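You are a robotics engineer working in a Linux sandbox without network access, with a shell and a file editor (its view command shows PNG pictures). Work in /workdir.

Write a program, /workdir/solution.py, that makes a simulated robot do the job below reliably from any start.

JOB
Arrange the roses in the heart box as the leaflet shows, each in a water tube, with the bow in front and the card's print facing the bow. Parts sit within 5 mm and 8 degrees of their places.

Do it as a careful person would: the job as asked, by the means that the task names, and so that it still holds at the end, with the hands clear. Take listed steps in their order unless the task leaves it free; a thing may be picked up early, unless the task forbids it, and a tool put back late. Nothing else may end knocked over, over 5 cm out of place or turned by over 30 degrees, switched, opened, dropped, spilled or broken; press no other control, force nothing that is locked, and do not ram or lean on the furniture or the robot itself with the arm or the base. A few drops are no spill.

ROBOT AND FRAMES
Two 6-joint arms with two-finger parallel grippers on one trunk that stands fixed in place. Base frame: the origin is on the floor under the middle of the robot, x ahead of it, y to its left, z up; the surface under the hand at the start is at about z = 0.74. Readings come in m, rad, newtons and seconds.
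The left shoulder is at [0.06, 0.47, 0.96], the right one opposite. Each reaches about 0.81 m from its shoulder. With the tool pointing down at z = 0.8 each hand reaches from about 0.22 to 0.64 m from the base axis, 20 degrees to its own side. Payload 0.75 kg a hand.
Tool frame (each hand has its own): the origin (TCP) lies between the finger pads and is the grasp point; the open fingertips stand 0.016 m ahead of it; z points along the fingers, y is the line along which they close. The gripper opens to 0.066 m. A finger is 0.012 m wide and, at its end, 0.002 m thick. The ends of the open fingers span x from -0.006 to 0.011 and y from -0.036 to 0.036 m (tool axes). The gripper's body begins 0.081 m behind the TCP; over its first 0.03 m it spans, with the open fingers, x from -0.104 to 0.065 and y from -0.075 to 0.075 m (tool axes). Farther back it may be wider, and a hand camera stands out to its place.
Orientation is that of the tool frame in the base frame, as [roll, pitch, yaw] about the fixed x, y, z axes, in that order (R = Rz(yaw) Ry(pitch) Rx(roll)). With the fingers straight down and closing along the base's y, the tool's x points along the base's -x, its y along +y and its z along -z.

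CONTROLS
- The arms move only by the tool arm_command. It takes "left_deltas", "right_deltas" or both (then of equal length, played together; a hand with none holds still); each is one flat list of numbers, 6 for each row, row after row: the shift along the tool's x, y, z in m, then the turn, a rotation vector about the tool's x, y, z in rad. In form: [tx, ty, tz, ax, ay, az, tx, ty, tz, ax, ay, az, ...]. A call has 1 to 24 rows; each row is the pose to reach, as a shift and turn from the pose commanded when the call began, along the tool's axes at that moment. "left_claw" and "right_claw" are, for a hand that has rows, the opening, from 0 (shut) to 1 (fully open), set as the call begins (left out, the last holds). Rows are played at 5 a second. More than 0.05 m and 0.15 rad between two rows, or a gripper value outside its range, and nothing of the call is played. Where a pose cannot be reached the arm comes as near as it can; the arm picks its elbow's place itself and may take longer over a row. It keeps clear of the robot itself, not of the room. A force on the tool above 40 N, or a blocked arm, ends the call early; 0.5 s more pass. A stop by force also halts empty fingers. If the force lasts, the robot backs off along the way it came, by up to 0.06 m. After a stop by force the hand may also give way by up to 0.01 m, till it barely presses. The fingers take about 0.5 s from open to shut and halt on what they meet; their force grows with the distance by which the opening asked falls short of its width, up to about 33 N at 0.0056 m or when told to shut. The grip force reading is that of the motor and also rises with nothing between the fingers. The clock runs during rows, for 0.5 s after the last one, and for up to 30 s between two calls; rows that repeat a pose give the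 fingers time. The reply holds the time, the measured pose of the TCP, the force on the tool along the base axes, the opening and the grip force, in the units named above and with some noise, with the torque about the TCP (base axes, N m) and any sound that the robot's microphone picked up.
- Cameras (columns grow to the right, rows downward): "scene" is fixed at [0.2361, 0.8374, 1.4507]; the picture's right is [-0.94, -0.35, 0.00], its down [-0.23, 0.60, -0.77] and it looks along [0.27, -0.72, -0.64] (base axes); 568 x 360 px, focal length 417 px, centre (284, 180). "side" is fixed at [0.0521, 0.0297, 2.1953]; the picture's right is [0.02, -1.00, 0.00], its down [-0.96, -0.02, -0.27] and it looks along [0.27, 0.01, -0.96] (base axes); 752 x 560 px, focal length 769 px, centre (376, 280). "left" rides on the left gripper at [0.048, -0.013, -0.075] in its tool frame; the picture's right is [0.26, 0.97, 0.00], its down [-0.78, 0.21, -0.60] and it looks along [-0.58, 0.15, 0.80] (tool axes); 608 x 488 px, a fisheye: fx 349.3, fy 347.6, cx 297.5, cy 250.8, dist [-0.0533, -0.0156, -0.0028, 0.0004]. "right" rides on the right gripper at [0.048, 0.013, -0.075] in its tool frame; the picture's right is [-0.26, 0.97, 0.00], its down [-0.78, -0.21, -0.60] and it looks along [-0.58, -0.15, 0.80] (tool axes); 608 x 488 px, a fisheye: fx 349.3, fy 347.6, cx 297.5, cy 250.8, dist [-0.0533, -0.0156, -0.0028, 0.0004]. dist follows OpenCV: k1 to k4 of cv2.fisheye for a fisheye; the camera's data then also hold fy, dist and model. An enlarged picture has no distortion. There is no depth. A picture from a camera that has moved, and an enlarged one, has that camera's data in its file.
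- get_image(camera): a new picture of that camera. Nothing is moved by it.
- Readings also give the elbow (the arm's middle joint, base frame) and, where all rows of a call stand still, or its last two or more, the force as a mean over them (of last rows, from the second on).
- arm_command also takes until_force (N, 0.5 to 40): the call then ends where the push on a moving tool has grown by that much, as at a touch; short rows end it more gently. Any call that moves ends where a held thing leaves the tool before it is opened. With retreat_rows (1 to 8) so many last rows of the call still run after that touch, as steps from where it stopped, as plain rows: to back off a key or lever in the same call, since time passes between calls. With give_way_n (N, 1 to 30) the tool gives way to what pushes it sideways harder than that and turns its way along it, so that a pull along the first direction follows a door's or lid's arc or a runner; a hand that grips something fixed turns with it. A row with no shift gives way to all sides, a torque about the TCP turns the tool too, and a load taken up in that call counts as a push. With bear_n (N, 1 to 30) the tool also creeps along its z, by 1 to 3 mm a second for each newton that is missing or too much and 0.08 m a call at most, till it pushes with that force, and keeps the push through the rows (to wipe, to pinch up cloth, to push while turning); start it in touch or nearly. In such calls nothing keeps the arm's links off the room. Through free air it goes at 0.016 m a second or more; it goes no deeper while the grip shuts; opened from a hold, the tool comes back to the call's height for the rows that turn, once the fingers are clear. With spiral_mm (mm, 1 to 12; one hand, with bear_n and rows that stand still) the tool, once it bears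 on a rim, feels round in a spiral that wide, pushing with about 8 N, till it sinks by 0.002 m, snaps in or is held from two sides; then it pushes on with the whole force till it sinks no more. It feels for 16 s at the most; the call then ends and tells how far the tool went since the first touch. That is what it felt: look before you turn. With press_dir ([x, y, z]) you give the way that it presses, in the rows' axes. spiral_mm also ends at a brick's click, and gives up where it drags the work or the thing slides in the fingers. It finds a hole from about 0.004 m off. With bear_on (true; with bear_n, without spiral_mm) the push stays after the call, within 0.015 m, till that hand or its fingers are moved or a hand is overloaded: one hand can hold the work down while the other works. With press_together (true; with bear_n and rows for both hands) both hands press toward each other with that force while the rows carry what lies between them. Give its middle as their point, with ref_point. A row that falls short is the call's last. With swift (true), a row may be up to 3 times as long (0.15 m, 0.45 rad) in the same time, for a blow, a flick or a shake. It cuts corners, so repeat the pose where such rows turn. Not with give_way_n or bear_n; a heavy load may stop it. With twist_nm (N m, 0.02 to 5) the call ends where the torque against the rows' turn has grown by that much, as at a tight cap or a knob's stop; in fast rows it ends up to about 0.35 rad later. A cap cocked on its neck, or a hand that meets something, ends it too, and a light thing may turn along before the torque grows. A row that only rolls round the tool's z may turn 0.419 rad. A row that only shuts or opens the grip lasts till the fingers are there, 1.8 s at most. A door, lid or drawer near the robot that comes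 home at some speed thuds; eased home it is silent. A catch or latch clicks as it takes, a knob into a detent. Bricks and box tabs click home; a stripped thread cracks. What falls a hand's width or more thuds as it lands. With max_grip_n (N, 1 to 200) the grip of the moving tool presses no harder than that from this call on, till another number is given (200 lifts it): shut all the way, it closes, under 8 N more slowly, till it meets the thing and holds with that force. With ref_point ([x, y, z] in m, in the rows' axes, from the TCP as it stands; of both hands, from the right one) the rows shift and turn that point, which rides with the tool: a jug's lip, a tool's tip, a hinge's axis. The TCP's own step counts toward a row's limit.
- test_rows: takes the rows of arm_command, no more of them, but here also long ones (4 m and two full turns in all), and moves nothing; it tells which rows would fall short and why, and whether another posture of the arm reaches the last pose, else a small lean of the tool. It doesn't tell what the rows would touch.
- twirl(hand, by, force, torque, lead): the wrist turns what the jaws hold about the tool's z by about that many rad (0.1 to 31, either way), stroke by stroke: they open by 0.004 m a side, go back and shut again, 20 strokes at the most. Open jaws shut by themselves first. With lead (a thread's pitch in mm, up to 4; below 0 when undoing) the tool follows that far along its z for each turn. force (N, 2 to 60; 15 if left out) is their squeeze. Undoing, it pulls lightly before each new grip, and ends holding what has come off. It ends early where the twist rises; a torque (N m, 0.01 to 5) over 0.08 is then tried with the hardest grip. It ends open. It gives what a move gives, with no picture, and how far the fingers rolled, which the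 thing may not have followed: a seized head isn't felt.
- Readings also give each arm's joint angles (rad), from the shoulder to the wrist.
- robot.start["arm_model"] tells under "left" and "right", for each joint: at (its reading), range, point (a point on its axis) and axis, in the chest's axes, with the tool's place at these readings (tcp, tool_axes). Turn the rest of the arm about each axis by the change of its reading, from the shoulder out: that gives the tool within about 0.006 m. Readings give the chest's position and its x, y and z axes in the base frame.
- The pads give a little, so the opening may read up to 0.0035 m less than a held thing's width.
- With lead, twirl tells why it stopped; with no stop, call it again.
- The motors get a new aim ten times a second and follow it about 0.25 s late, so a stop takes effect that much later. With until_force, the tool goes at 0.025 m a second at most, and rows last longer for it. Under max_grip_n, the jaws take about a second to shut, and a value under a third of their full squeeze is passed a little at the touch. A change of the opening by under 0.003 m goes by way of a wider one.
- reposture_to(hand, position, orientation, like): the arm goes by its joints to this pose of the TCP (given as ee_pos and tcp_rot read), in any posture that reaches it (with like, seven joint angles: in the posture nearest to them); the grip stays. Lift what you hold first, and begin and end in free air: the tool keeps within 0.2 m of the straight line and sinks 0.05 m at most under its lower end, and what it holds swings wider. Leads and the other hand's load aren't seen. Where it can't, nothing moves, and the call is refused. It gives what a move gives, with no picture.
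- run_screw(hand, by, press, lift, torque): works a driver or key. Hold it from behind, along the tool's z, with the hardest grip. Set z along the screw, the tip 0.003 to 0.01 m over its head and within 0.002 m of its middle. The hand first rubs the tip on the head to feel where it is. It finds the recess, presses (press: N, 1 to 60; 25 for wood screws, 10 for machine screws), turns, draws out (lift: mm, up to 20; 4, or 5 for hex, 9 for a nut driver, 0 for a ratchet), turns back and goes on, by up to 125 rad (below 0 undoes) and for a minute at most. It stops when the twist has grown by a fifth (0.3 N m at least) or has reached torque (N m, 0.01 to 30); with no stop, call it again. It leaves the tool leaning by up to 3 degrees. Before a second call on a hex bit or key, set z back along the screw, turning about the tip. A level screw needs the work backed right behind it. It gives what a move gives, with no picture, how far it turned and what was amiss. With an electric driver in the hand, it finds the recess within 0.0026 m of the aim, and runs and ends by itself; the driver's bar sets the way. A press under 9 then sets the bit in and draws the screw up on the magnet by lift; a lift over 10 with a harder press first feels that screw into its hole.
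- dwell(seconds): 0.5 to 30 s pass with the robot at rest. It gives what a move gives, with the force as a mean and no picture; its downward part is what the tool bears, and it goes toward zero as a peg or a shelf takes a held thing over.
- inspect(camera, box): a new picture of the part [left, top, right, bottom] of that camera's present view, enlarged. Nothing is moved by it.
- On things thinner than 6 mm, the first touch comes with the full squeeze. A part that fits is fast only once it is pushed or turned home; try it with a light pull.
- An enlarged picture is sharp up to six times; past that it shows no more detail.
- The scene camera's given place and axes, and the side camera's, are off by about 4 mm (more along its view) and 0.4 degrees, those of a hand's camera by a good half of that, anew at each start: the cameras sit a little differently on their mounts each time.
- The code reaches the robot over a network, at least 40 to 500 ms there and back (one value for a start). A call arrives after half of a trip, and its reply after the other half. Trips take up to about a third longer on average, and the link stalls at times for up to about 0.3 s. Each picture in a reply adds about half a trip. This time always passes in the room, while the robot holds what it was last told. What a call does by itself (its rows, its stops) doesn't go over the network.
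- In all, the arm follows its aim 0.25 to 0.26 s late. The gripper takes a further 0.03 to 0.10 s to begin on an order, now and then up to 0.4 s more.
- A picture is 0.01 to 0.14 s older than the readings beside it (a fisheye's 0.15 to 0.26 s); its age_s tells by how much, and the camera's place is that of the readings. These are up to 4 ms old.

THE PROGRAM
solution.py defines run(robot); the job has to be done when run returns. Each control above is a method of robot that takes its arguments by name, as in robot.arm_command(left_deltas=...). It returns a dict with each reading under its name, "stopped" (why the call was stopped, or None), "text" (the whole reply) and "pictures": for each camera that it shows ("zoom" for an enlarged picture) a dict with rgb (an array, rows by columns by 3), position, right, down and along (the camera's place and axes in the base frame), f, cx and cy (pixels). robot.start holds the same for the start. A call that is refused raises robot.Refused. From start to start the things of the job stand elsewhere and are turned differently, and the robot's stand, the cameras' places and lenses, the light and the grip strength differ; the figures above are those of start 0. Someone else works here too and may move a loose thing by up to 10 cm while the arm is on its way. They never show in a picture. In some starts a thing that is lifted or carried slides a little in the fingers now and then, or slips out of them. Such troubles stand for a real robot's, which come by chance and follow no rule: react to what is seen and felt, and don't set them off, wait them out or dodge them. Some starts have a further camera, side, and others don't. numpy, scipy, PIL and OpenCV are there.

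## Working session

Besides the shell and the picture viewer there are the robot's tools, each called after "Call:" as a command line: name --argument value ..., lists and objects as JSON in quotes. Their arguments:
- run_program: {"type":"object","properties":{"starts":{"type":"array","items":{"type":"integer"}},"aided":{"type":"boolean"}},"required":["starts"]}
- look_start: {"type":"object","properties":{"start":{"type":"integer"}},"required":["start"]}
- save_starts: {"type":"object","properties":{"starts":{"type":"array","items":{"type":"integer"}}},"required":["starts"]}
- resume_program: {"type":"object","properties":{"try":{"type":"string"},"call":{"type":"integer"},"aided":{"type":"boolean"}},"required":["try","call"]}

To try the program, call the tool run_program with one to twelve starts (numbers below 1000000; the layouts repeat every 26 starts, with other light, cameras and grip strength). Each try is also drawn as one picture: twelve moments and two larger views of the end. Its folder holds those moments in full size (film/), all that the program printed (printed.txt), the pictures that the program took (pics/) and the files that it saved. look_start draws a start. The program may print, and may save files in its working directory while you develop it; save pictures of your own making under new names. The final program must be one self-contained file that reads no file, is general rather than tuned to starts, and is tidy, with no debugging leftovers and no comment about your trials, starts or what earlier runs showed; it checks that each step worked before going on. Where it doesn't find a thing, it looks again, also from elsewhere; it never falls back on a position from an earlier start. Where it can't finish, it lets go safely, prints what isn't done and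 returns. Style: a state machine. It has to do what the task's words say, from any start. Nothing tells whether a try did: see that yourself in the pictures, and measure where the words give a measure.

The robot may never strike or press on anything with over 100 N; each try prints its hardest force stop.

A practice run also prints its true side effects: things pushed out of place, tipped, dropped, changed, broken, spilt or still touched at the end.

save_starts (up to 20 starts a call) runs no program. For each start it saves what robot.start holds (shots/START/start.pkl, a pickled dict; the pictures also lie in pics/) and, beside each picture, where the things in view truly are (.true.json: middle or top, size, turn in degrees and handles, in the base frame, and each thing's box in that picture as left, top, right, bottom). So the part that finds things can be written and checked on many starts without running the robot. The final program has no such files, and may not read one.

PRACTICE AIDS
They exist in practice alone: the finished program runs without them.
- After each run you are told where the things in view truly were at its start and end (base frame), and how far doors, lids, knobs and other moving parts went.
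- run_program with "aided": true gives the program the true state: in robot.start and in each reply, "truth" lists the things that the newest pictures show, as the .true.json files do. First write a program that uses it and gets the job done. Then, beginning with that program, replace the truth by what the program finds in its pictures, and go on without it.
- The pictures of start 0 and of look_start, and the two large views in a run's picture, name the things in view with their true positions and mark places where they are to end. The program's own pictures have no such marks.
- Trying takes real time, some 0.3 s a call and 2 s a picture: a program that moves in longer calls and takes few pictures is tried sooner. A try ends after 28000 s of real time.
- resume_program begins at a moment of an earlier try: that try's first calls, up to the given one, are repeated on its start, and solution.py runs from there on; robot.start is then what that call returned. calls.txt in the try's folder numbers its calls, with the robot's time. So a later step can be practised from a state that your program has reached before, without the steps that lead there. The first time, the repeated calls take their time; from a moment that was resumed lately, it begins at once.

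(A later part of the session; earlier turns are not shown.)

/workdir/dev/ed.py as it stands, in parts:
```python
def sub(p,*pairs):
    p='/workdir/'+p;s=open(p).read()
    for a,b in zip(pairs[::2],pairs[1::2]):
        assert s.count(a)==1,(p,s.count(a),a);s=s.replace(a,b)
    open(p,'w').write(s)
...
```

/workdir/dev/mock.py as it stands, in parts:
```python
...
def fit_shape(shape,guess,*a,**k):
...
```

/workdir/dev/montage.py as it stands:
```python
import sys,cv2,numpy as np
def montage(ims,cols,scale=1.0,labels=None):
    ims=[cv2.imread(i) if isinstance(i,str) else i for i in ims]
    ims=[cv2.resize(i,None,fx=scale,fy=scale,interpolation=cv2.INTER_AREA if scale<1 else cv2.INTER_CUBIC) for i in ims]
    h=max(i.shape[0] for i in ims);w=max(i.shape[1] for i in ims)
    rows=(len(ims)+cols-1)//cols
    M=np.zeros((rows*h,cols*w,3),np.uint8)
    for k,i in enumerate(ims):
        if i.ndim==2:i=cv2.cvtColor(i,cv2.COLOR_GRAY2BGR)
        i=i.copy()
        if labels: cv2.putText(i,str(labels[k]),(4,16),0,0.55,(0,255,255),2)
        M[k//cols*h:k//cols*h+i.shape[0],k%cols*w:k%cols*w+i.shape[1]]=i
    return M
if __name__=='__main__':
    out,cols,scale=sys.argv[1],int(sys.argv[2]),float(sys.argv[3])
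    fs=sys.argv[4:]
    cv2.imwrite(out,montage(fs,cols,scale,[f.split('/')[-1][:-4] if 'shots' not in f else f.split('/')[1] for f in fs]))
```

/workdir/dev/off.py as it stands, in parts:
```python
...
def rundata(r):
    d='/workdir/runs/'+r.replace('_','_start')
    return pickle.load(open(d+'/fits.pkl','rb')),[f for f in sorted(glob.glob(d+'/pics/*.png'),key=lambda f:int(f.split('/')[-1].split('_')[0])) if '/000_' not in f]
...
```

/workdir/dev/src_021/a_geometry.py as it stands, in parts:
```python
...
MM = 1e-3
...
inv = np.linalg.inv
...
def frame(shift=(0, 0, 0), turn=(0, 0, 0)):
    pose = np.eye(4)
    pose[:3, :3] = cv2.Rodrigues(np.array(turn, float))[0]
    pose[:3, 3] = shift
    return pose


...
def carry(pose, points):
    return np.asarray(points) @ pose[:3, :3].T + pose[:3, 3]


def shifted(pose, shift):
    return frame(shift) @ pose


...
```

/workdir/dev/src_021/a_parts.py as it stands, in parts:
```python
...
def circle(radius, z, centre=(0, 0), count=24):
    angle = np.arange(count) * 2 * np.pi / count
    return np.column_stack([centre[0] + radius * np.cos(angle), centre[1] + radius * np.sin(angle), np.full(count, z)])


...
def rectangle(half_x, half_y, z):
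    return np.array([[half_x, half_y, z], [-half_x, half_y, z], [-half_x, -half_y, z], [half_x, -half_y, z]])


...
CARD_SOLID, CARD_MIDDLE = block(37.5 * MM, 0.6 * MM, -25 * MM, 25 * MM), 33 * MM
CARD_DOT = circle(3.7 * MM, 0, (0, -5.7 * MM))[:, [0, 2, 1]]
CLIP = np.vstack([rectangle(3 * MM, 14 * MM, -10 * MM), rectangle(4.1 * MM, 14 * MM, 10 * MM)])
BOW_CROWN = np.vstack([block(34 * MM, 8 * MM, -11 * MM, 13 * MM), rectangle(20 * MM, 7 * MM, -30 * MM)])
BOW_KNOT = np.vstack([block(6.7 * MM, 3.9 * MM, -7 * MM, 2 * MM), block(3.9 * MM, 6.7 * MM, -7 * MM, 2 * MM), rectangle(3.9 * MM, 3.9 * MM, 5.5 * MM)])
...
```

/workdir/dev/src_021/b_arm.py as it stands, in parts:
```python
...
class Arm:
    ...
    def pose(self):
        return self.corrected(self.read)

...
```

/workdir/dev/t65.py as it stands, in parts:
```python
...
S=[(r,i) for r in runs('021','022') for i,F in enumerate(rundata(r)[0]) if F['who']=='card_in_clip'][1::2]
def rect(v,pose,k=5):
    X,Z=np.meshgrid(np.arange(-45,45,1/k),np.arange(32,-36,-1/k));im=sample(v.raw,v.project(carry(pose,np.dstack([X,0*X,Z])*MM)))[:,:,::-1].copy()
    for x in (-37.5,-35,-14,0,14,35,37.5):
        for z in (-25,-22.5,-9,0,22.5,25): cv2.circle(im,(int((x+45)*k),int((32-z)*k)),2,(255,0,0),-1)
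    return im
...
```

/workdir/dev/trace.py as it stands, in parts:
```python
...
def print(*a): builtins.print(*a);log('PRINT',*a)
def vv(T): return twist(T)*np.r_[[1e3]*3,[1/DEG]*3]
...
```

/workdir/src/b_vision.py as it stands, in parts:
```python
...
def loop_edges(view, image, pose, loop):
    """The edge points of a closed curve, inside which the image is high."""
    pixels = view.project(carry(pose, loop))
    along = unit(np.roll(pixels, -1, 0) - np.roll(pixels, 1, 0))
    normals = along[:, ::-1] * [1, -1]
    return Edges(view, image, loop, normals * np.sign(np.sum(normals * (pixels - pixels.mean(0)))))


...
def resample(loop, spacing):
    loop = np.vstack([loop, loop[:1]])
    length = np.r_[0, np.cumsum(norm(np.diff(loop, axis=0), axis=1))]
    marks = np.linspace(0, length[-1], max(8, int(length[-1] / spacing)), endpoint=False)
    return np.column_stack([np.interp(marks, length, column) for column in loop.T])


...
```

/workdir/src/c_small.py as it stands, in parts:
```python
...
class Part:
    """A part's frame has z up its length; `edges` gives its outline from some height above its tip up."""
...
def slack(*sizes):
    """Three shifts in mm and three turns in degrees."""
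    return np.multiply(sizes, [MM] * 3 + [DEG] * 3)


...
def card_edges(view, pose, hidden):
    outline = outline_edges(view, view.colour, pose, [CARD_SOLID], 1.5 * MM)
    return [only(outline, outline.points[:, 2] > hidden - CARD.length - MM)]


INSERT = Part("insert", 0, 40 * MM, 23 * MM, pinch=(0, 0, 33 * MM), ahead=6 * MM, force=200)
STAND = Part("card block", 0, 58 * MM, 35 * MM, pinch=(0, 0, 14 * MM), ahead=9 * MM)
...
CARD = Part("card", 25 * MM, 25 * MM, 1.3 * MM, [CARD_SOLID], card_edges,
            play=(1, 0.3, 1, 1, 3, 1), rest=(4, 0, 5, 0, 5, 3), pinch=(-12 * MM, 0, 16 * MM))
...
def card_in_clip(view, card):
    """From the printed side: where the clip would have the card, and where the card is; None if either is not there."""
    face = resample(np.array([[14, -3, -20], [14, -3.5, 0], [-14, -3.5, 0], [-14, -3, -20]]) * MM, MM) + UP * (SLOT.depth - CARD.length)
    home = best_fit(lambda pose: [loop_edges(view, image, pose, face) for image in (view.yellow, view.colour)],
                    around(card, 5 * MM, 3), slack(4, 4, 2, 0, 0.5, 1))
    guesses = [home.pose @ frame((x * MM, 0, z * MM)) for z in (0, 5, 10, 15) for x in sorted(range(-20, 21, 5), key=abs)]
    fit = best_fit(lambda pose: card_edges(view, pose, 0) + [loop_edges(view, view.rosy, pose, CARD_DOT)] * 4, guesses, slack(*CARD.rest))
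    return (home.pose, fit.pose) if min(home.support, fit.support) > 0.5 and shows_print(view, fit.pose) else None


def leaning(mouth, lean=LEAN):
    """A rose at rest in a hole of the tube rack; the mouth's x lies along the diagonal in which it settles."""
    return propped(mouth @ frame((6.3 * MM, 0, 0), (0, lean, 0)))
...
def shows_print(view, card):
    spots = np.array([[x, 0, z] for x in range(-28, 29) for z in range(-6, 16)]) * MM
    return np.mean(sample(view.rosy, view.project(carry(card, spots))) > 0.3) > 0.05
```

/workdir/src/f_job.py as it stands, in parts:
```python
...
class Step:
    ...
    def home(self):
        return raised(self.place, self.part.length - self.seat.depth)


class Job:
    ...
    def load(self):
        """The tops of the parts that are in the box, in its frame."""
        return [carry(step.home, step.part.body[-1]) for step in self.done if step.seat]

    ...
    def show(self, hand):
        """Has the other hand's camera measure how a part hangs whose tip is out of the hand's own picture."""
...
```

```bash
cd /workdir && cat src/e_hand.py; cat dev/t65.py; cat dev/off.py
```

```text
# ---------------------------------------------------------------- taking and seating parts

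class Hand(Arm):
    """An arm that takes parts and seats them, steering by its camera."""

    CLEAR = TABLE + 0.175

    def __init__(self, robot, name):
        self.part = self.hold = self.origin = None
        self.clutter, self.askew = np.zeros((0, 3)), False
        super().__init__(robot, name)

    @property
    def held(self):
        return self.pose @ self.hold

    def strain(self, pose, gap=Arm.SPAN):
        """How awkward a pose is; over 1 it should not be used."""
        q = self.joints(pose)
        x, _, z = carry(pose, GRIPPER).T
        room = np.minimum(np.maximum(x - DECK_FRONT, z - DECK_TOP), z - TABLE).min()
        limits = [(norm(self.wrist(pose)) - self.STRETCH) * 100, (abs(q[5]) - 2.75) * 8, (abs(q[3]) - 1.7) * 3, (0.55 - q[4]) * 4,
                  (q[4] - 2.0) * 10, (q[1] - 1.15) * 20, (20 * MM - room) * 100,
                  (8 * MM - clearance(carry(inv(pose), self.clutter), gap)) * 200]
        return np.maximum(limits, 0).sum() + 0.02 * q[5] ** 2 + 0.3 * (1 + pose[2, 2])

    def easiest_grasp(self, part, poses, turns, leans):
        """The grasp with the least strain at all the part's poses."""
        grasps = [part.grasp(turn * DEG, lean * DEG) for turn, lean in product(turns, leans)]
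        return min(grasps, key=lambda grasp: sum(self.strain(pose @ grasp, part.opening) for pose in poses))

    def easiest_turn(self, part, pose, grasp, turns):
        """The least strain with which a round part is drawn from a pose, and the turn about its axis that gives it."""
        return min((max(self.strain(raised(spun(pose, turn), rise) @ grasp, part.opening) for rise in (0, 40 * MM)) + 0.05 * abs(np.sin(turn)), turn)
                   for turn in np.multiply(turns, DEG))

    def facing(self, point):
        return flat(*point[:2], self.bearing(point), point[2])

    def note(self, reply):
        super().note(reply)
        if self.part and (self.gap < self.part.width / 2 - MM or "left the tool" in str(reply["stopped"])):
            lost, self.part, self.command = self.part, None, self.read
            raise Trouble(f"the {lost.name} left the fingers")

    def clear_of(self, *poses):
        """Poses above those that are too low to travel at."""
        floor = self.CLEAR + max(self.part.length if self.part else 0, 45 * MM)
        return [self.within_reach(at_height(pose, floor)) for pose in poses if pose[2, 3] < floor - 3 * MM]

    def travel(self, target, **options):
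        """Goes up, across above everything on the table, and down to the target."""
        self.move(*self.clear_of(self.pose, target), self.within_reach(target), **options)

    def park(self):
        """Rests at its own side, with the middle of the table in the camera's view."""
        side = np.sign(self.shoulder[1])
        place = tool_pose((0.38, 0.38 * side, 1.06), -70 * DEG * side, 47 * DEG)
        if norm((self.pose - place)[:3, 3]) > 0.04:
            self.travel(place)

    def withdraw(self):
        """Rises from wherever a step broke off; empty fingers open first."""
        if not self.part:
            self.grip(self.gap + 12 * MM)
        elif self.clear_of(self.pose):
            self.move(self.within_reach(raised(self.held, 30 * MM) @ inv(self.hold)), speed=0.06, free=False)
        for pose in self.clear_of(self.pose):
            self.move(pose, speed=0.08, free=False)
        self.regain()

    def standoff(self, distance):
        """The tool's pose about a point that the camera sees between the open fingers, or clear of what they hold."""
        seat = self.given_mount[:3, 3]
        return frame(-seat - distance * unit(np.array([45 if self.part else 15, 0, 15]) * MM - seat))

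    def vantage(self, point, distance, turn=0.0, tilt=0.0):
        poses = [tool_pose(point, self.bearing(point) + turn, tilt + more * DEG) @ self.standoff(distance) for more in range(0, 42, 2)]
        return next((pose for pose in poses if self.reaches(pose)), poses[-1])

    def view_of(self, point, distance, turn=0.0, tilt=0.0, margin=None):
        self.travel(self.vantage(point, distance, turn, tilt), **({} if self.part else self.opening(self.SPAN)))
        view = self.look([point], margin) if margin else self.look()
        if self.part:
            view.clear *= 1 - view.cover(carry(self.held, solid) for solid in self.part.body)
        return view

    def approach(self, part, pose, grasp):
        self.travel(raised(pose, 35 * MM) @ grasp, **self.opening(max(part.opening, 40 * MM)))

    def examine(self, part, pose, hidden):
        """Fits a part that stands in a hole, in a close picture."""
        view = self.look(part.ends(pose, hidden), 40 * MM)
        fit = best_fit(lambda pose: part.edges(view, pose, hidden), around(pose, 5 * MM), slack(4, 4, 0, 0.5, 0.5, part.rest[5]))
        if fit.support < part.proof:
            raise Trouble(f"the {part.name} is not where it should be")
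        return fit.pose

    def misfit(self, part, home, hidden):
        """A part's pose in the frame of its place, from a close picture; None if it is not there."""
        view = self.look(part.ends(raised(home, 10 * MM), hidden), 40 * MM)
        guesses = [home @ frame((0, side * MM, rise)) for side in (0, -4, 4) for rise in np.arange(0, hidden - 5 * MM, 5 * MM)]
        fit = best_fit(lambda pose: part.edges(view, pose, hidden - (pose - home)[2, 3]), guesses, slack(*part.rest))
        return inv(home) @ fit.pose if fit.support > part.proof else None

    def take(self, part, pose, grasp, draw):
        """Comes down on a part, grips it and draws it out, a little outward, since the shoulder follows later than the wrist."""
        self.move(raised(pose, 22 * MM) @ grasp, pose @ grasp, speed=0.06, **self.opening(part.opening))
        self.close_on(part, pose, grasp)
        self.move(self.within_reach(pose @ frame(draw * np.r_[0.15 * grasp[:2, 2], 1]) @ grasp), speed=0.06, free=False)
        if (inv(pose) @ self.held)[2, 3] < draw - 18 * MM:
            raise Trouble(f"the {part.name} sticks")

    def close_on(self, part, pose, grasp):
        self.settle(pose @ grasp, 1.2 * MM)
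        self.grip(0, 6, max_grip_n=part.force)
        if abs(self.gap - part.width) > max(0.22 * part.width, 3 * MM):
            self.grip(part.opening)
            raise Trouble(f"the fingers missed the {part.name}")
        self.part, self.hold, self.origin, self.askew = part, inv(self.pose) @ pose, pose, False
        self.hold[1, 3] = 0

    def bring(self, *poses, **options):
        """Moves the held part through poses; gives how far it stays short of the last, along its axis."""
        self.move(*[pose @ inv(self.hold) for pose in poses], **options)
        return (inv(poses[-1]) @ self.held)[2, 3]

    def swings(self, widest):
        """The held part as it may have swung between the fingers."""
        across = range(-16, 17, 4) if self.part is ROSE else [0]
        turns = sorted(product(across, range(-widest, widest + 1, 3), [0]), key=lambda turn: np.hypot(2 * turn[0], turn[1]))
        return [self.held @ frame(turn=np.multiply(turn, DEG)) for turn in turns]

    def fit_held(self, view, hidden):
        def shape(pose):
            return self.part.pointed_edges(view, pose, hidden)

        if self.part is ROSE:
            return best_fit(shape, [swung(view, self.held, hidden)], slack(*ROSE.play), reaches=(3 * MM, 1.5 * MM))
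        return best_fit(shape, self.swings(30), slack(*self.part.play))

    @property
    def sees_tip(self):
        return not self.askew and carry(self.hold, -UP * self.part.length)[0] < 50 * MM

    def sight(self, mouth, seat, screens):
        """Measures the held part and the mouth below it in one picture."""
        part = self.part
        view = self.look(np.vstack([carry(self.held, part.body[0]), mouth[:3, 3]]), 20 * MM)
        held = self.fit_held(view, 0)
        if held.support < part.proof:
            raise Trouble(f"the {part.name} sits wrong in the fingers")
        self.hold = inv(view.tool) @ held.pose
        screens = [carry(held.pose, solid) for solid in part.body] + [solid for solid in screens if solid[:, 2].max() > mouth[2, 3] + 5 * MM]
        return find_mouth(view, mouth, seat, screens)

    def hover(self, mouth, seat):
        """Where the tool waits above a mouth."""
        return raised(mouth, self.part.length + seat.hover) @ inv(self.hold) @ frame(seat.aside)

    def enter(self, mouth, seat, screens=(), slant=np.eye(4)):
        """Steers the held part's tip into the mouth above which it hovers; gives the mouth as seen."""
        length, dip, sighted = self.part.length, 12 * MM, self.sees_tip
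        self.askew = self.part is ROSE  # if a rose does not go in, it may have slid in its light grip
        for attempt in range(4):
            if attempt:
                self.move(*map(self.within_reach, [raised(self.held, seat.hover) @ inv(self.hold), self.hover(mouth @ slant, seat)]), speed=0.06)
            seen = self.sight(mouth, seat, screens) if sighted else mouth
            if seen is None:
                continue
            mouth, rim = seen, raised(seen @ slant, length)
            if norm(carry((self.hover(mouth @ slant, seat) - self.pose) @ self.hold, -UP * length)) > 12 * MM:
                continue
            self.bring(raised(rim, 11 * MM), raised(rim, 5 * MM), speed=0.05)
            self.settle(raised(rim, 5 * MM) @ inv(self.hold))
            short = self.bring(raised(rim, -dip), speed=0.025, free=False)
            if short < 6 * MM and (not sighted or self.is_in(mouth, seat)):
                return mouth
            if self.askew and short > 2.5 * MM:
                break
        raise Trouble(f"the {self.part.name} does not go in")

    def is_in(self, mouth, seat):
        """Whether the held part is seen to end in a mouth, and not beside it."""
        view = self.look(self.part.ends(self.held), 30 * MM)
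        if seat is CAP:
            return stalk_enters(view, self.held, mouth)
        hidden = self.part.length + carry(inv(self.held), mouth[:3, 3])[2]
        end = self.part.ends(self.fit_held(view, hidden - 3 * MM).pose, hidden)[1]
        return norm(view.on_level(view.project(end), mouth[2, 3]) - mouth[:3, 3]) < seat.leeway

    def let_go(self, gap, way):
        self.part = None
        self.grip(gap, 4)
        self.move(self.within_reach(shifted(self.pose, way)), speed=0.08)

    def put_back(self):
        """Lets a held part go where it was taken."""
        self.travel(raised(self.origin, 50 * MM) @ inv(self.hold))
        self.bring(raised(self.origin, 3 * MM), speed=0.03, free=False)
        self.let_go(self.gap + 13 * MM, self.origin[:3, 2] * 50 * MM)

    def seat(self, mouth, seat, screens):
        """Puts the held part into the mouth above which it hovers, and lets go; gives the mouth as seen."""
        mouth = self.enter(mouth, seat, screens)
        self.bring(raised(mouth, self.part.length - seat.release), speed=0.04, free=False)
        self.let_go(self.gap + 13 * MM, UP * 35 * MM)
        return mouth

    def press(self, part, home, rise):
        """Pushes a part that stands proud home with the shut fingertips."""
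        down = home @ tool_pose(UP * (part.top - 4 * MM), 0, 10 * DEG) @ frame((-3.5 * MM, 0, -15 * MM))
        self.travel(shifted(down, UP * (rise + 15 * MM)), **self.opening(0))
        self.move(down, speed=0.02, free=False)
exec(open('/workdir/dev/off.py').read())
np.set_printoptions(precision=1)
S=[(r,i) for r in runs('021','022') for i,F in enumerate(rundata(r)[0]) if F['who']=='card_in_clip'][1::2]
def rect(v,pose,k=5):
    X,Z=np.meshgrid(np.arange(-45,45,1/k),np.arange(32,-36,-1/k));im=sample(v.raw,v.project(carry(pose,np.dstack([X,0*X,Z])*MM)))[:,:,::-1].copy()
    for x in (-37.5,-35,-14,0,14,35,37.5):
        for z in (-25,-22.5,-9,0,22.5,25): cv2.circle(im,(int((x+45)*k),int((32-z)*k)),2,(255,0,0),-1)
    return im
if __name__=='__main__':
    S=S[::4][:9];show([rect(v,F['pose']) for v,F in (load(*s) for s in S)],3,450,['%s %d'%s for s in S])
import json,glob,pickle,sys,os
sys.path.insert(0,'/workdir/dev')
from montage import montage
for _f in sorted(glob.glob('/workdir/src/*.py')): exec(compile(open(_f).read(),_f,'exec'))
np.set_printoptions(suppress=True,linewidth=170,precision=2)
def loadpic(f):
    d=json.load(open(f[:-4]+'.json'));d['rgb']=cv2.imread(f)[:,:,::-1].copy();return d
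def readpose(r,h): return frame(r[h+'_ee_pos'],Rotation.from_euler('xyz',r[h+'_tcp_rot']).as_rotvec())
import types
def FakeArm(start,name):
    a=Arm(types.SimpleNamespace(start=pickle.load(open(f'/workdir/shots/{start%26}/start.pkl','rb'))),name);a.gap=.066;return a
def draw(view,edges,pose,k=2,img=None,col=(0,255,255),gamma=.7):
    if img is None: img=cv2.resize((255*(view.raw[:,:,::-1]/255)**gamma).astype(np.uint8),None,fx=k,fy=k,interpolation=cv2.INTER_CUBIC)
    for e in edges:
        if hasattr(e,'points') and e.view is not view: continue
        P=e.points if hasattr(e,'points') else e
        for u in view.project(carry(pose,P)):
            if abs(u).max()<5e3: cv2.circle(img,tuple(int(x) for x in ((u+.5)*k-.5)*8),8 if k>1 else 6,col,-1,cv2.LINE_AA,3)
    return img
def crop(img,view,P,k,pad=20,size=None):
    u=view.project(P);a=np.clip(u.min(0)-pad,0,view.size-10);b=np.clip(u.max(0)+pad,a+5,view.size)
    c=img[int(a[1]*k):int(b[1]*k),int(a[0]*k):int(b[0]*k)]
    if size: f=size/max(c.shape[:2]);c=cv2.resize(c,None,fx=f,fy=f,interpolation=cv2.INTER_AREA if f<1 else cv2.INTER_CUBIC)
    return c
def vv(T): return twist(T)*np.r_[[1e3]*3,[1/DEG]*3]
def dataset(start,run='008'):
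    d=f'/workdir/runs/{run}_start{start}';tags=json.load(open(d+'/tags.json'));fs=[f for f in sorted(glob.glob(d+'/pics/*.png')) if '/000_' not in f]
    return [(t,f.split('_')[-1][:-4],f) for t,f in zip(tags,fs)],json.load(open(d+'/truth.json'))
S8=(0,2,8,10,11,12,16,19)
def calarm(s,n):
    a=FakeArm(s,n);a.zero,a.mount,a.gains=pickle.load(open('/workdir/out/cal2.pkl','rb'))[s][n];a.knows_fingers=True;return a
def truthposes(tr):
    tu=np.array([t['centre'] for t in tr if 'water' in t['name']]);K=(tu[3]+tu[4])/2
    H=lambda t:flat(*t['centre'][:2],(t['yaw']+90)*DEG)@frame((.0365,0,0))
    return dict(tubes=flat(*K[:2],heading(tu[3]-tu[0])+np.pi/2),box=H(tr[0]),insert=H(tr[1]))
def ls(build,x0,reach,n=3):
    x=np.array(x0,float)
    for it in range(n):
        ms=[]
        for e,pose in build(x):
            u=e.view.project(carry(pose,e.points));keep=np.all((u>3)&(u<e.view.size-4),1)&(sample(e.view.clear,u)>.9)
            e2,f,w=match_edges(e,pose,reach/(it+1),True);ms.append((keep,e2.normals,f,w))
        r=least_squares(lambda y:np.concatenate([np.sum((e.view.project(carry(p,e.points[k]))-f)*N,1)*w for (e,p),(k,N,f,w) in zip(build(y),ms)]+[(y-x0)*.1]),x,loss='cauchy',f_scale=.5,max_nfev=12);x=r.x
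    return x
import functools
@functools.lru_cache(None)
def rundata(r):
    d='/workdir/runs/'+r.replace('_','_start')
    return pickle.load(open(d+'/fits.pkl','rb')),[f for f in sorted(glob.glob(d+'/pics/*.png'),key=lambda f:int(f.split('/')[-1].split('_')[0])) if '/000_' not in f]
def load(r,i,pic=None):
    FS,P=rundata(r);F=FS[i];a=FakeArm(0,F['arm'][0]);_,a.zero,a.mount,a.gains,a.gap,a.given_mount=F['arm'];a.knows_fingers=True
    return View(a,loadpic(P[(pic or F['pic'])-1])),F
def show(ims,cols=4,size=400,labels=None):
    o=[]
    for im in ims:
        if im.dtype!=np.uint8: im=np.clip(im*255,0,255).astype(np.uint8)
        if im.ndim==2: im=cv2.cvtColor(im,cv2.COLOR_GRAY2BGR)
        f=size/max(im.shape[:2]);o.append(cv2.resize(im,None,fx=f,fy=f,interpolation=cv2.INTER_AREA if f<1 else cv2.INTER_CUBIC))
    cv2.imwrite('/workdir/out/a.png',montage(o,min(cols,len(o)),1,labels or ['']*len(o)))
def rectify(v,pose,ys,zs,k=5,grid=10):
    Y,Z=np.meshgrid(np.arange(ys[1],ys[0],-1/k),np.arange(zs[1],zs[0],-1/k));im=sample(v.raw,v.project(carry(pose,np.dstack([0*Y,Y,Z])*MM)))[:,:,::-1].copy()
    for y in range(-200,200,grid):
        for z in range(-200,200,grid): cv2.circle(im,(int((ys[1]-y)*k),int((zs[1]-z)*k)),2 if y and z%50 else 3,(255,0,255),-1)
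    return im
def loadcal(r,i,pic=None):
    "with the run's final calibration"
    v,F=load(r,i,pic);A=[G['arm'] for G in rundata(r)[0] if G['arm'][0]==F['arm'][0]][-1];v.arm.zero=A[1];return v.again(),F
def runs(*names): return [d.split('/')[-2].replace('start','') for a in names for d in sorted(glob.glob(f'/workdir/runs/{a}_*/fits.pkl'))]
```

```bash
cd /workdir && cat > dev/t66.py <<'E'
exec(open('/workdir/dev/t65.py').read().split("if __name__")[0])
def border(hx,hz): return resample(rectangle(hx*MM,hz*MM,0)[:,[0,2,1]],1.5*MM)
ims=[];lab=[]
for s in S[::3]:
    v,F=load(*s);H=rundata(s[0])[0][s[1]-1]
    def shape(pose): return card_edges(v,pose,0)+[loop_edges(v,v.rosy,pose,CARD_DOT)]*2
    f=fit_shape(shape,F['pose'],slack(4,6,5,3,5,5),reaches=(2*MM,1.5*MM,1.5*MM,MM,MM))
    print(s,'home %.2f'%H['support'],'old',vv(inv(H['pose'])@F['pose']),'%.2f'%F['support'],'free',vv(inv(H['pose'])@f.pose),'%.2f'%f.support)
    ims.append(rect(v,f.pose));lab.append('%s %d'%s)
show(ims[:9],3,450,lab[:9])
E
python3 dev/t66.py
```

```text
('021_212', 252) home 0.88 old [ 1.1  0.   0.4  0.  -1.8 -1.6] 0.68 free [ 0.7  4.1 -4.5 -1.   0.9  0.6] 0.81
('021_216', 248) home 0.90 old [ 1.7  0.  -1.2  0.  -0.9 -3. ] 0.69 free [ 1.6  2.5 -3.9  1.1  0.5  0.1] 0.88
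('021_219', 267) home 0.84 old [ 0.3  0.   0.5  0.  -3.  -2.3] 0.70 free [-0.2  4.3 -4.5 -3.   0.4 -0.1] 0.90
('021_221', 243) home 0.88 old [ 7.2  0.  -1.7  0.  -1.5 -4.1] 0.67 free [ 7.3  2.6 -4.6  2.5 -0.2 -0.3] 0.91
('022_222', 299) home 0.88 old [-1.3  0.   0.5 -0.  -3.4 -2.1] 0.68 free [-1.8  3.9 -3.9 -3.1 -0.7  0.2] 0.91
('022_224', 304) home 0.90 old [ 9.   0.   0.2 -0.  -3.1 -2.9] 0.71 free [ 8.9  3.9 -4.3 -2.1  0.2 -0.6] 0.83
('022_225', 302) home 0.93 old [ 1.3 -0.  -1.  -0.  -3.  -2. ] 0.64 free [ 1.1  1.9 -3.2  1.8 -0.5 -1. ] 0.88
('022_226', 304) home 0.87 old [-2.9  0.   0.9  0.  -4.8 -0.3] 0.65 free [-3.3  4.3 -4.2 -1.  -1.1  2.5] 0.74
('022_227', 295) home 0.89 old [ 3.2 -0.  -0.5  0.  -2.1 -3.1] 0.70 free [ 3.2  3.5 -4.2 -0.7  0.5 -0.3] 0.90
('022_239', 305) home 0.82 old [ 3.2  0.   0.9  0.   0.9 -2.7] 0.64 free [ 2.2  4.1 -4.2 -1.6  2.  -1.2] 0.74
('022_246', 276) home 0.85 old [ 3.2  0.   0.6 -0.  -2.4 -1.5] 0.75 free [ 2.6  4.9 -5.  -2.5  0.4  0.7] 0.90
```

View /workdir/out/a.png

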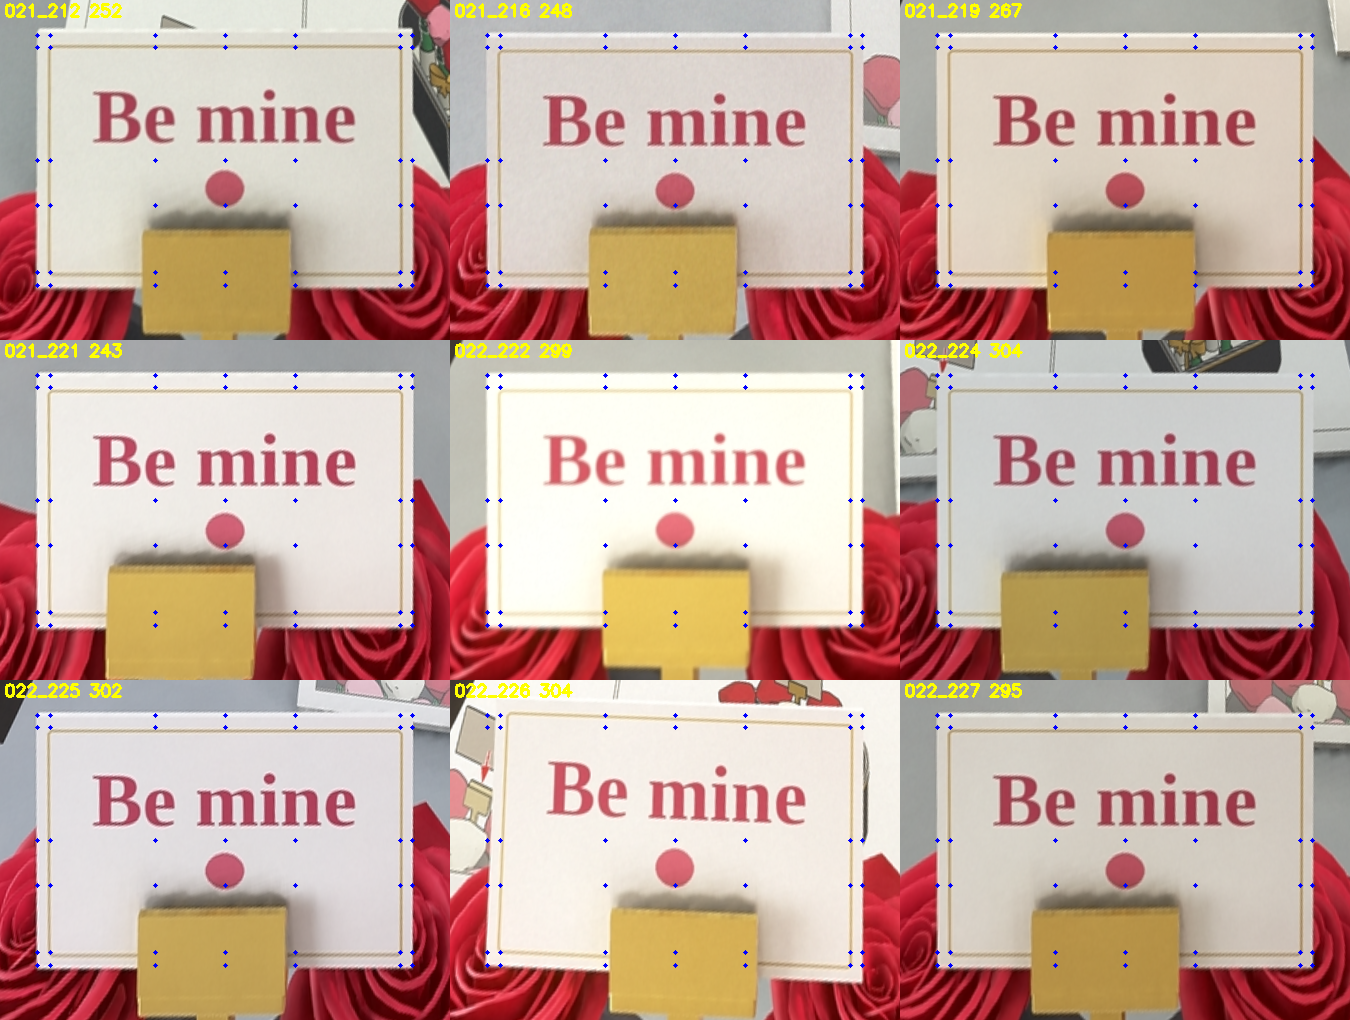

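```bash
cd /workdir && cat > /tmp/e.py <<'E'
exec(open('/workdir/dev/ed.py').read())
sub('src/a_parts.py','''CARD_DOT = circle(3.7 * MM, 0, (0, -5.7 * MM))[:, [0, 2, 1]]
''','''CARD_DOT = circle(3.7 * MM, 0, (0, -5.7 * MM))[:, [0, 2, 1]]
CARD_BORDER = rectangle(35.6 * MM, 22.9 * MM, -0.6 * MM)[:, [0, 2, 1]]
''')
sub('src/c_small.py','''    guesses = [home.pose @ frame((x * MM, 0, z * MM)) for z in (0, 5, 10, 15) for x in sorted(range(-20, 21, 5), key=abs)]
    fit = best_fit(lambda pose: card_edges(view, pose, 0) + [loop_edges(view, view.rosy, pose, CARD_DOT)] * 4, guesses, slack(*CARD.rest))
    return (home.pose, fit.pose) if min(home.support, fit.support) > 0.5 and shows_print(view, fit.pose) else None
''','''    guesses = [home.pose @ frame((x * MM, 0, z * MM)) for z in (0, 5, 10, 15) for x in sorted(range(-20, 21, 5), key=abs)]
    fit = best_fit(lambda pose: print_edges(view, pose), guesses, slack(4, 5, 5, 1, 5, 1), reaches=np.multiply((5, 3, 2, 1.5, 1), MM))
    if min(home.support, fit.support) < 0.55 or not shows_print(view, fit.pose):
        return None
    eye, middle = carry(inv(home.pose), [view.eye, fit.pose[:3, 3]])[:, 1]
    return home.pose, shifted(fit.pose, (view.eye - fit.pose[:3, 3]) * middle / (middle - eye))
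''','''INSERT = Part(''','''def print_edges(view, pose):
    border = loop_edges(view, view.yellow, pose, resample(CARD_BORDER, 1.5 * MM))
    return card_edges(view, pose, 0) + [border] + [loop_edges(view, view.rosy, pose, CARD_DOT)] * 4


INSERT = Part(''')
E
python3 /tmp/e.py && cat > dev/t67.py <<'E'
exec(open('/workdir/dev/t65.py').read().split("if __name__")[0])
import time
ims=[];lab=[]
_bf=best_fit;L=[]
def best_fit(*a,**k):
    f=_bf(*a,**k);L.append(f.support);return f
for s in S:
    v,F=load(*s);H=rundata(s[0])[0][s[1]-1];t=time.time()
    r=card_in_clip(v,H['pose'])
    print(s,'old',vv(inv(H['pose'])@F['pose']),'%.2f'%F['support'],'new',r and vv(inv(r[0])@r[1]),'%.2f'%L[-1],'%.1fs'%(time.time()-t))
    if '226' in s[0]: ims.append(rect(v,r[1]));lab.append('%s %d'%s)
show(ims[:9],3,450,lab[:9])
E
python3 dev/t67.py
```

```text
('021_212', 252) old [ 1.1  0.   0.4  0.  -1.8 -1.6] 0.68 new [ 1.6  0.   0.7 -2.   0.7  0.5] 0.79 1.0s
('021_214', 255) old [-0.5 -0.  -1.   0.  -2.1 -2.1] 0.73 new [ 0.   0.  -0.9 -0.4 -0.1  0.1] 0.77 1.1s
('021_215', 250) old [-1.8  0.  -1.1  0.  -1.7 -2.1] 0.75 new [-1.4  0.  -0.8 -0.4  0.8  1.4] 0.88 0.3s
('021_216', 248) old [ 1.7  0.  -1.2  0.  -0.9 -3. ] 0.69 new [ 2.1  0.  -1.   0.8  0.4 -0. ] 0.85 0.1s
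('021_217', 248) old [-1.6  0.   0.6  0.  -3.  -1.7] 0.58 new [-1.  -0.   1.2 -3.3 -0.3 -0.2] 0.82 1.0s
('021_218', 253) old [-1.4  0.   0.7 -0.  -3.1 -1.9] 0.73 new [-0.8  0.   1.  -2.9 -0.7  0.1] 0.88 0.1s
('021_219', 267) old [ 0.3  0.   0.5  0.  -3.  -2.3] 0.70 new [ 0.7  0.   0.9 -3.   0.4  0. ] 0.89 0.1s
('021_220', 239) old [ 4.1  0.  -1.8 -0.  -0.7 -3.7] 0.68 new [ 4.6  0.  -2.2  2.9  0.1 -0.2] 0.82 1.0s
('021_220', 242) old [ 1.4  0.   0.6  0.  -2.7 -1.4] 0.74 new [ 1.9 -0.   0.7 -2.4 -0.4 -0.2] 0.85 0.1s
('021_221', 243) old [ 7.2  0.  -1.7  0.  -1.5 -4.1] 0.67 new [ 7.7  0.  -1.8  1.7 -0.1  0.1] 0.84 1.0s
('021_221', 246) old [ 3.1 -0.  -1.1 -0.  -1.6 -2.3] 0.71 new [ 3.5  0.  -1.1  0.8 -0.3  0.4] 0.85 1.0s
('021_221', 249) old [-0.1  0.  -1.2 -0.  -1.5 -2.1] 0.73 new [ 0.4  0.  -1.2  1.4 -0.5  0.3] 0.85 1.0s
('022_222', 299) old [-1.3  0.   0.5 -0.  -3.4 -2.1] 0.68 new [-0.7 -0.   0.8 -3.1 -0.5  0.2] 0.89 0.1s
('022_223', 304) old [0.4 0.  0.8 0.  5.3 2.4] 0.62 new [ 0.1 -0.   1.4 -4.6 -0.3 -0.2] 0.85 1.0s
('022_223', 307) old [ 0.8  0.   0.3  0.  -1.2 -1.9] 0.75 new [ 1.   0.   0.5 -2.4 -0.3 -0.3] 0.84 1.3s
('022_224', 304) old [ 9.   0.   0.2 -0.  -3.1 -2.9] 0.71 new [ 9.5  0.   0.4 -2.2  0.4 -0.4] 0.85 0.2s
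('022_224', 307) old [ 0.7  0.  -0.1  0.  -2.6 -1. ] 0.67 new [ 0.8  0.   0.2 -1.2 -0.9  0.6] 0.84 1.0s
('022_225', 299) old [ 5.7  0.  -1.   0.  -2.  -2.4] 0.63 new [ 6.   0.  -0.9  1.  -0.1 -0.2] 0.85 0.1s
('022_225', 302) old [ 1.3 -0.  -1.  -0.  -3.  -2. ] 0.64 new [ 1.5  0.  -1.1  1.2 -0.4 -1.2] 0.84 1.0s
('022_226', 298) old [-2.7 -0.   0.5  0.  -5.5 -3.8] 0.64 new [-1.6  0.   1.  -2.6  0.6  0.5] 0.80 1.0s
('022_226', 301) old [-1.4  0.   0.4  0.  -7.1 -3.1] 0.66 new [-0.3 -0.   1.1 -3.9 -0.2  1.1] 0.79 1.0s
('022_226', 304) old [-2.9  0.   0.9  0.  -4.8 -0.3] 0.65 new [-2.2  0.   1.6 -5.3 -0.6  0.3] 0.82 1.0s
('022_226', 307) old [-3.  -0.   0.8 -0.  -4.2 -0.7] 0.67 new [-2.3 -0.   1.4 -4.6 -0.7 -0.4] 0.82 1.0s
('022_226', 311) old [-1.1  0.   0.4  0.  -4.1 -2. ] 0.74 new [-0.6 -0.   0.8 -2.5 -1.   0. ] 0.82 1.0s
('022_227', 295) old [ 3.2 -0.  -0.5  0.  -2.1 -3.1] 0.70 new [ 3.7  0.  -0.1 -0.8  0.6 -0.3] 0.89 0.1s
('022_227', 298) old [ 1.5  0.  -0.2  0.  -2.4 -1.5] 0.71 new [ 2.  -0.   0.2 -0.8  0.3  1.1] 0.89 0.1s
('022_228', 295) old [-1.1  0.  -0.4  0.  -3.  -2.4] 0.72 new [-0.6  0.  -0.2 -0.9 -0.9 -0.5] 0.83 1.0s
('022_239', 305) old [ 3.2  0.   0.9  0.   0.9 -2.7] 0.64 new [ 3.3  0.   1.4 -4.8  0.8  0.9] 0.89 0.3s
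('022_239', 308) old [ 1.7  0.   0.5 -0.  -2.7 -0.5] 0.73 new [ 2.2  0.   0.7 -2.5  0.1  1.5] 0.88 0.1s
('022_242', 295) old [-0.2  0.  -1.   0.  -0.5 -1.9] 0.75 new [ 0.1 -0.  -0.6  0.4  0.8  0.2] 0.88 0.1s
('022_246', 276) old [ 3.2  0.   0.6 -0.  -2.4 -1.5] 0.75 new [ 3.6  0.   0.8 -2.5  0.3  0.9] 0.89 0.1s
('022_246', 279) old [ 0.2  0.   1.  -0.  -3.8 -1.6] 0.63 new [ 0.7 -0.   1.1 -4.1  0.1  1.4] 0.89 0.3s
```

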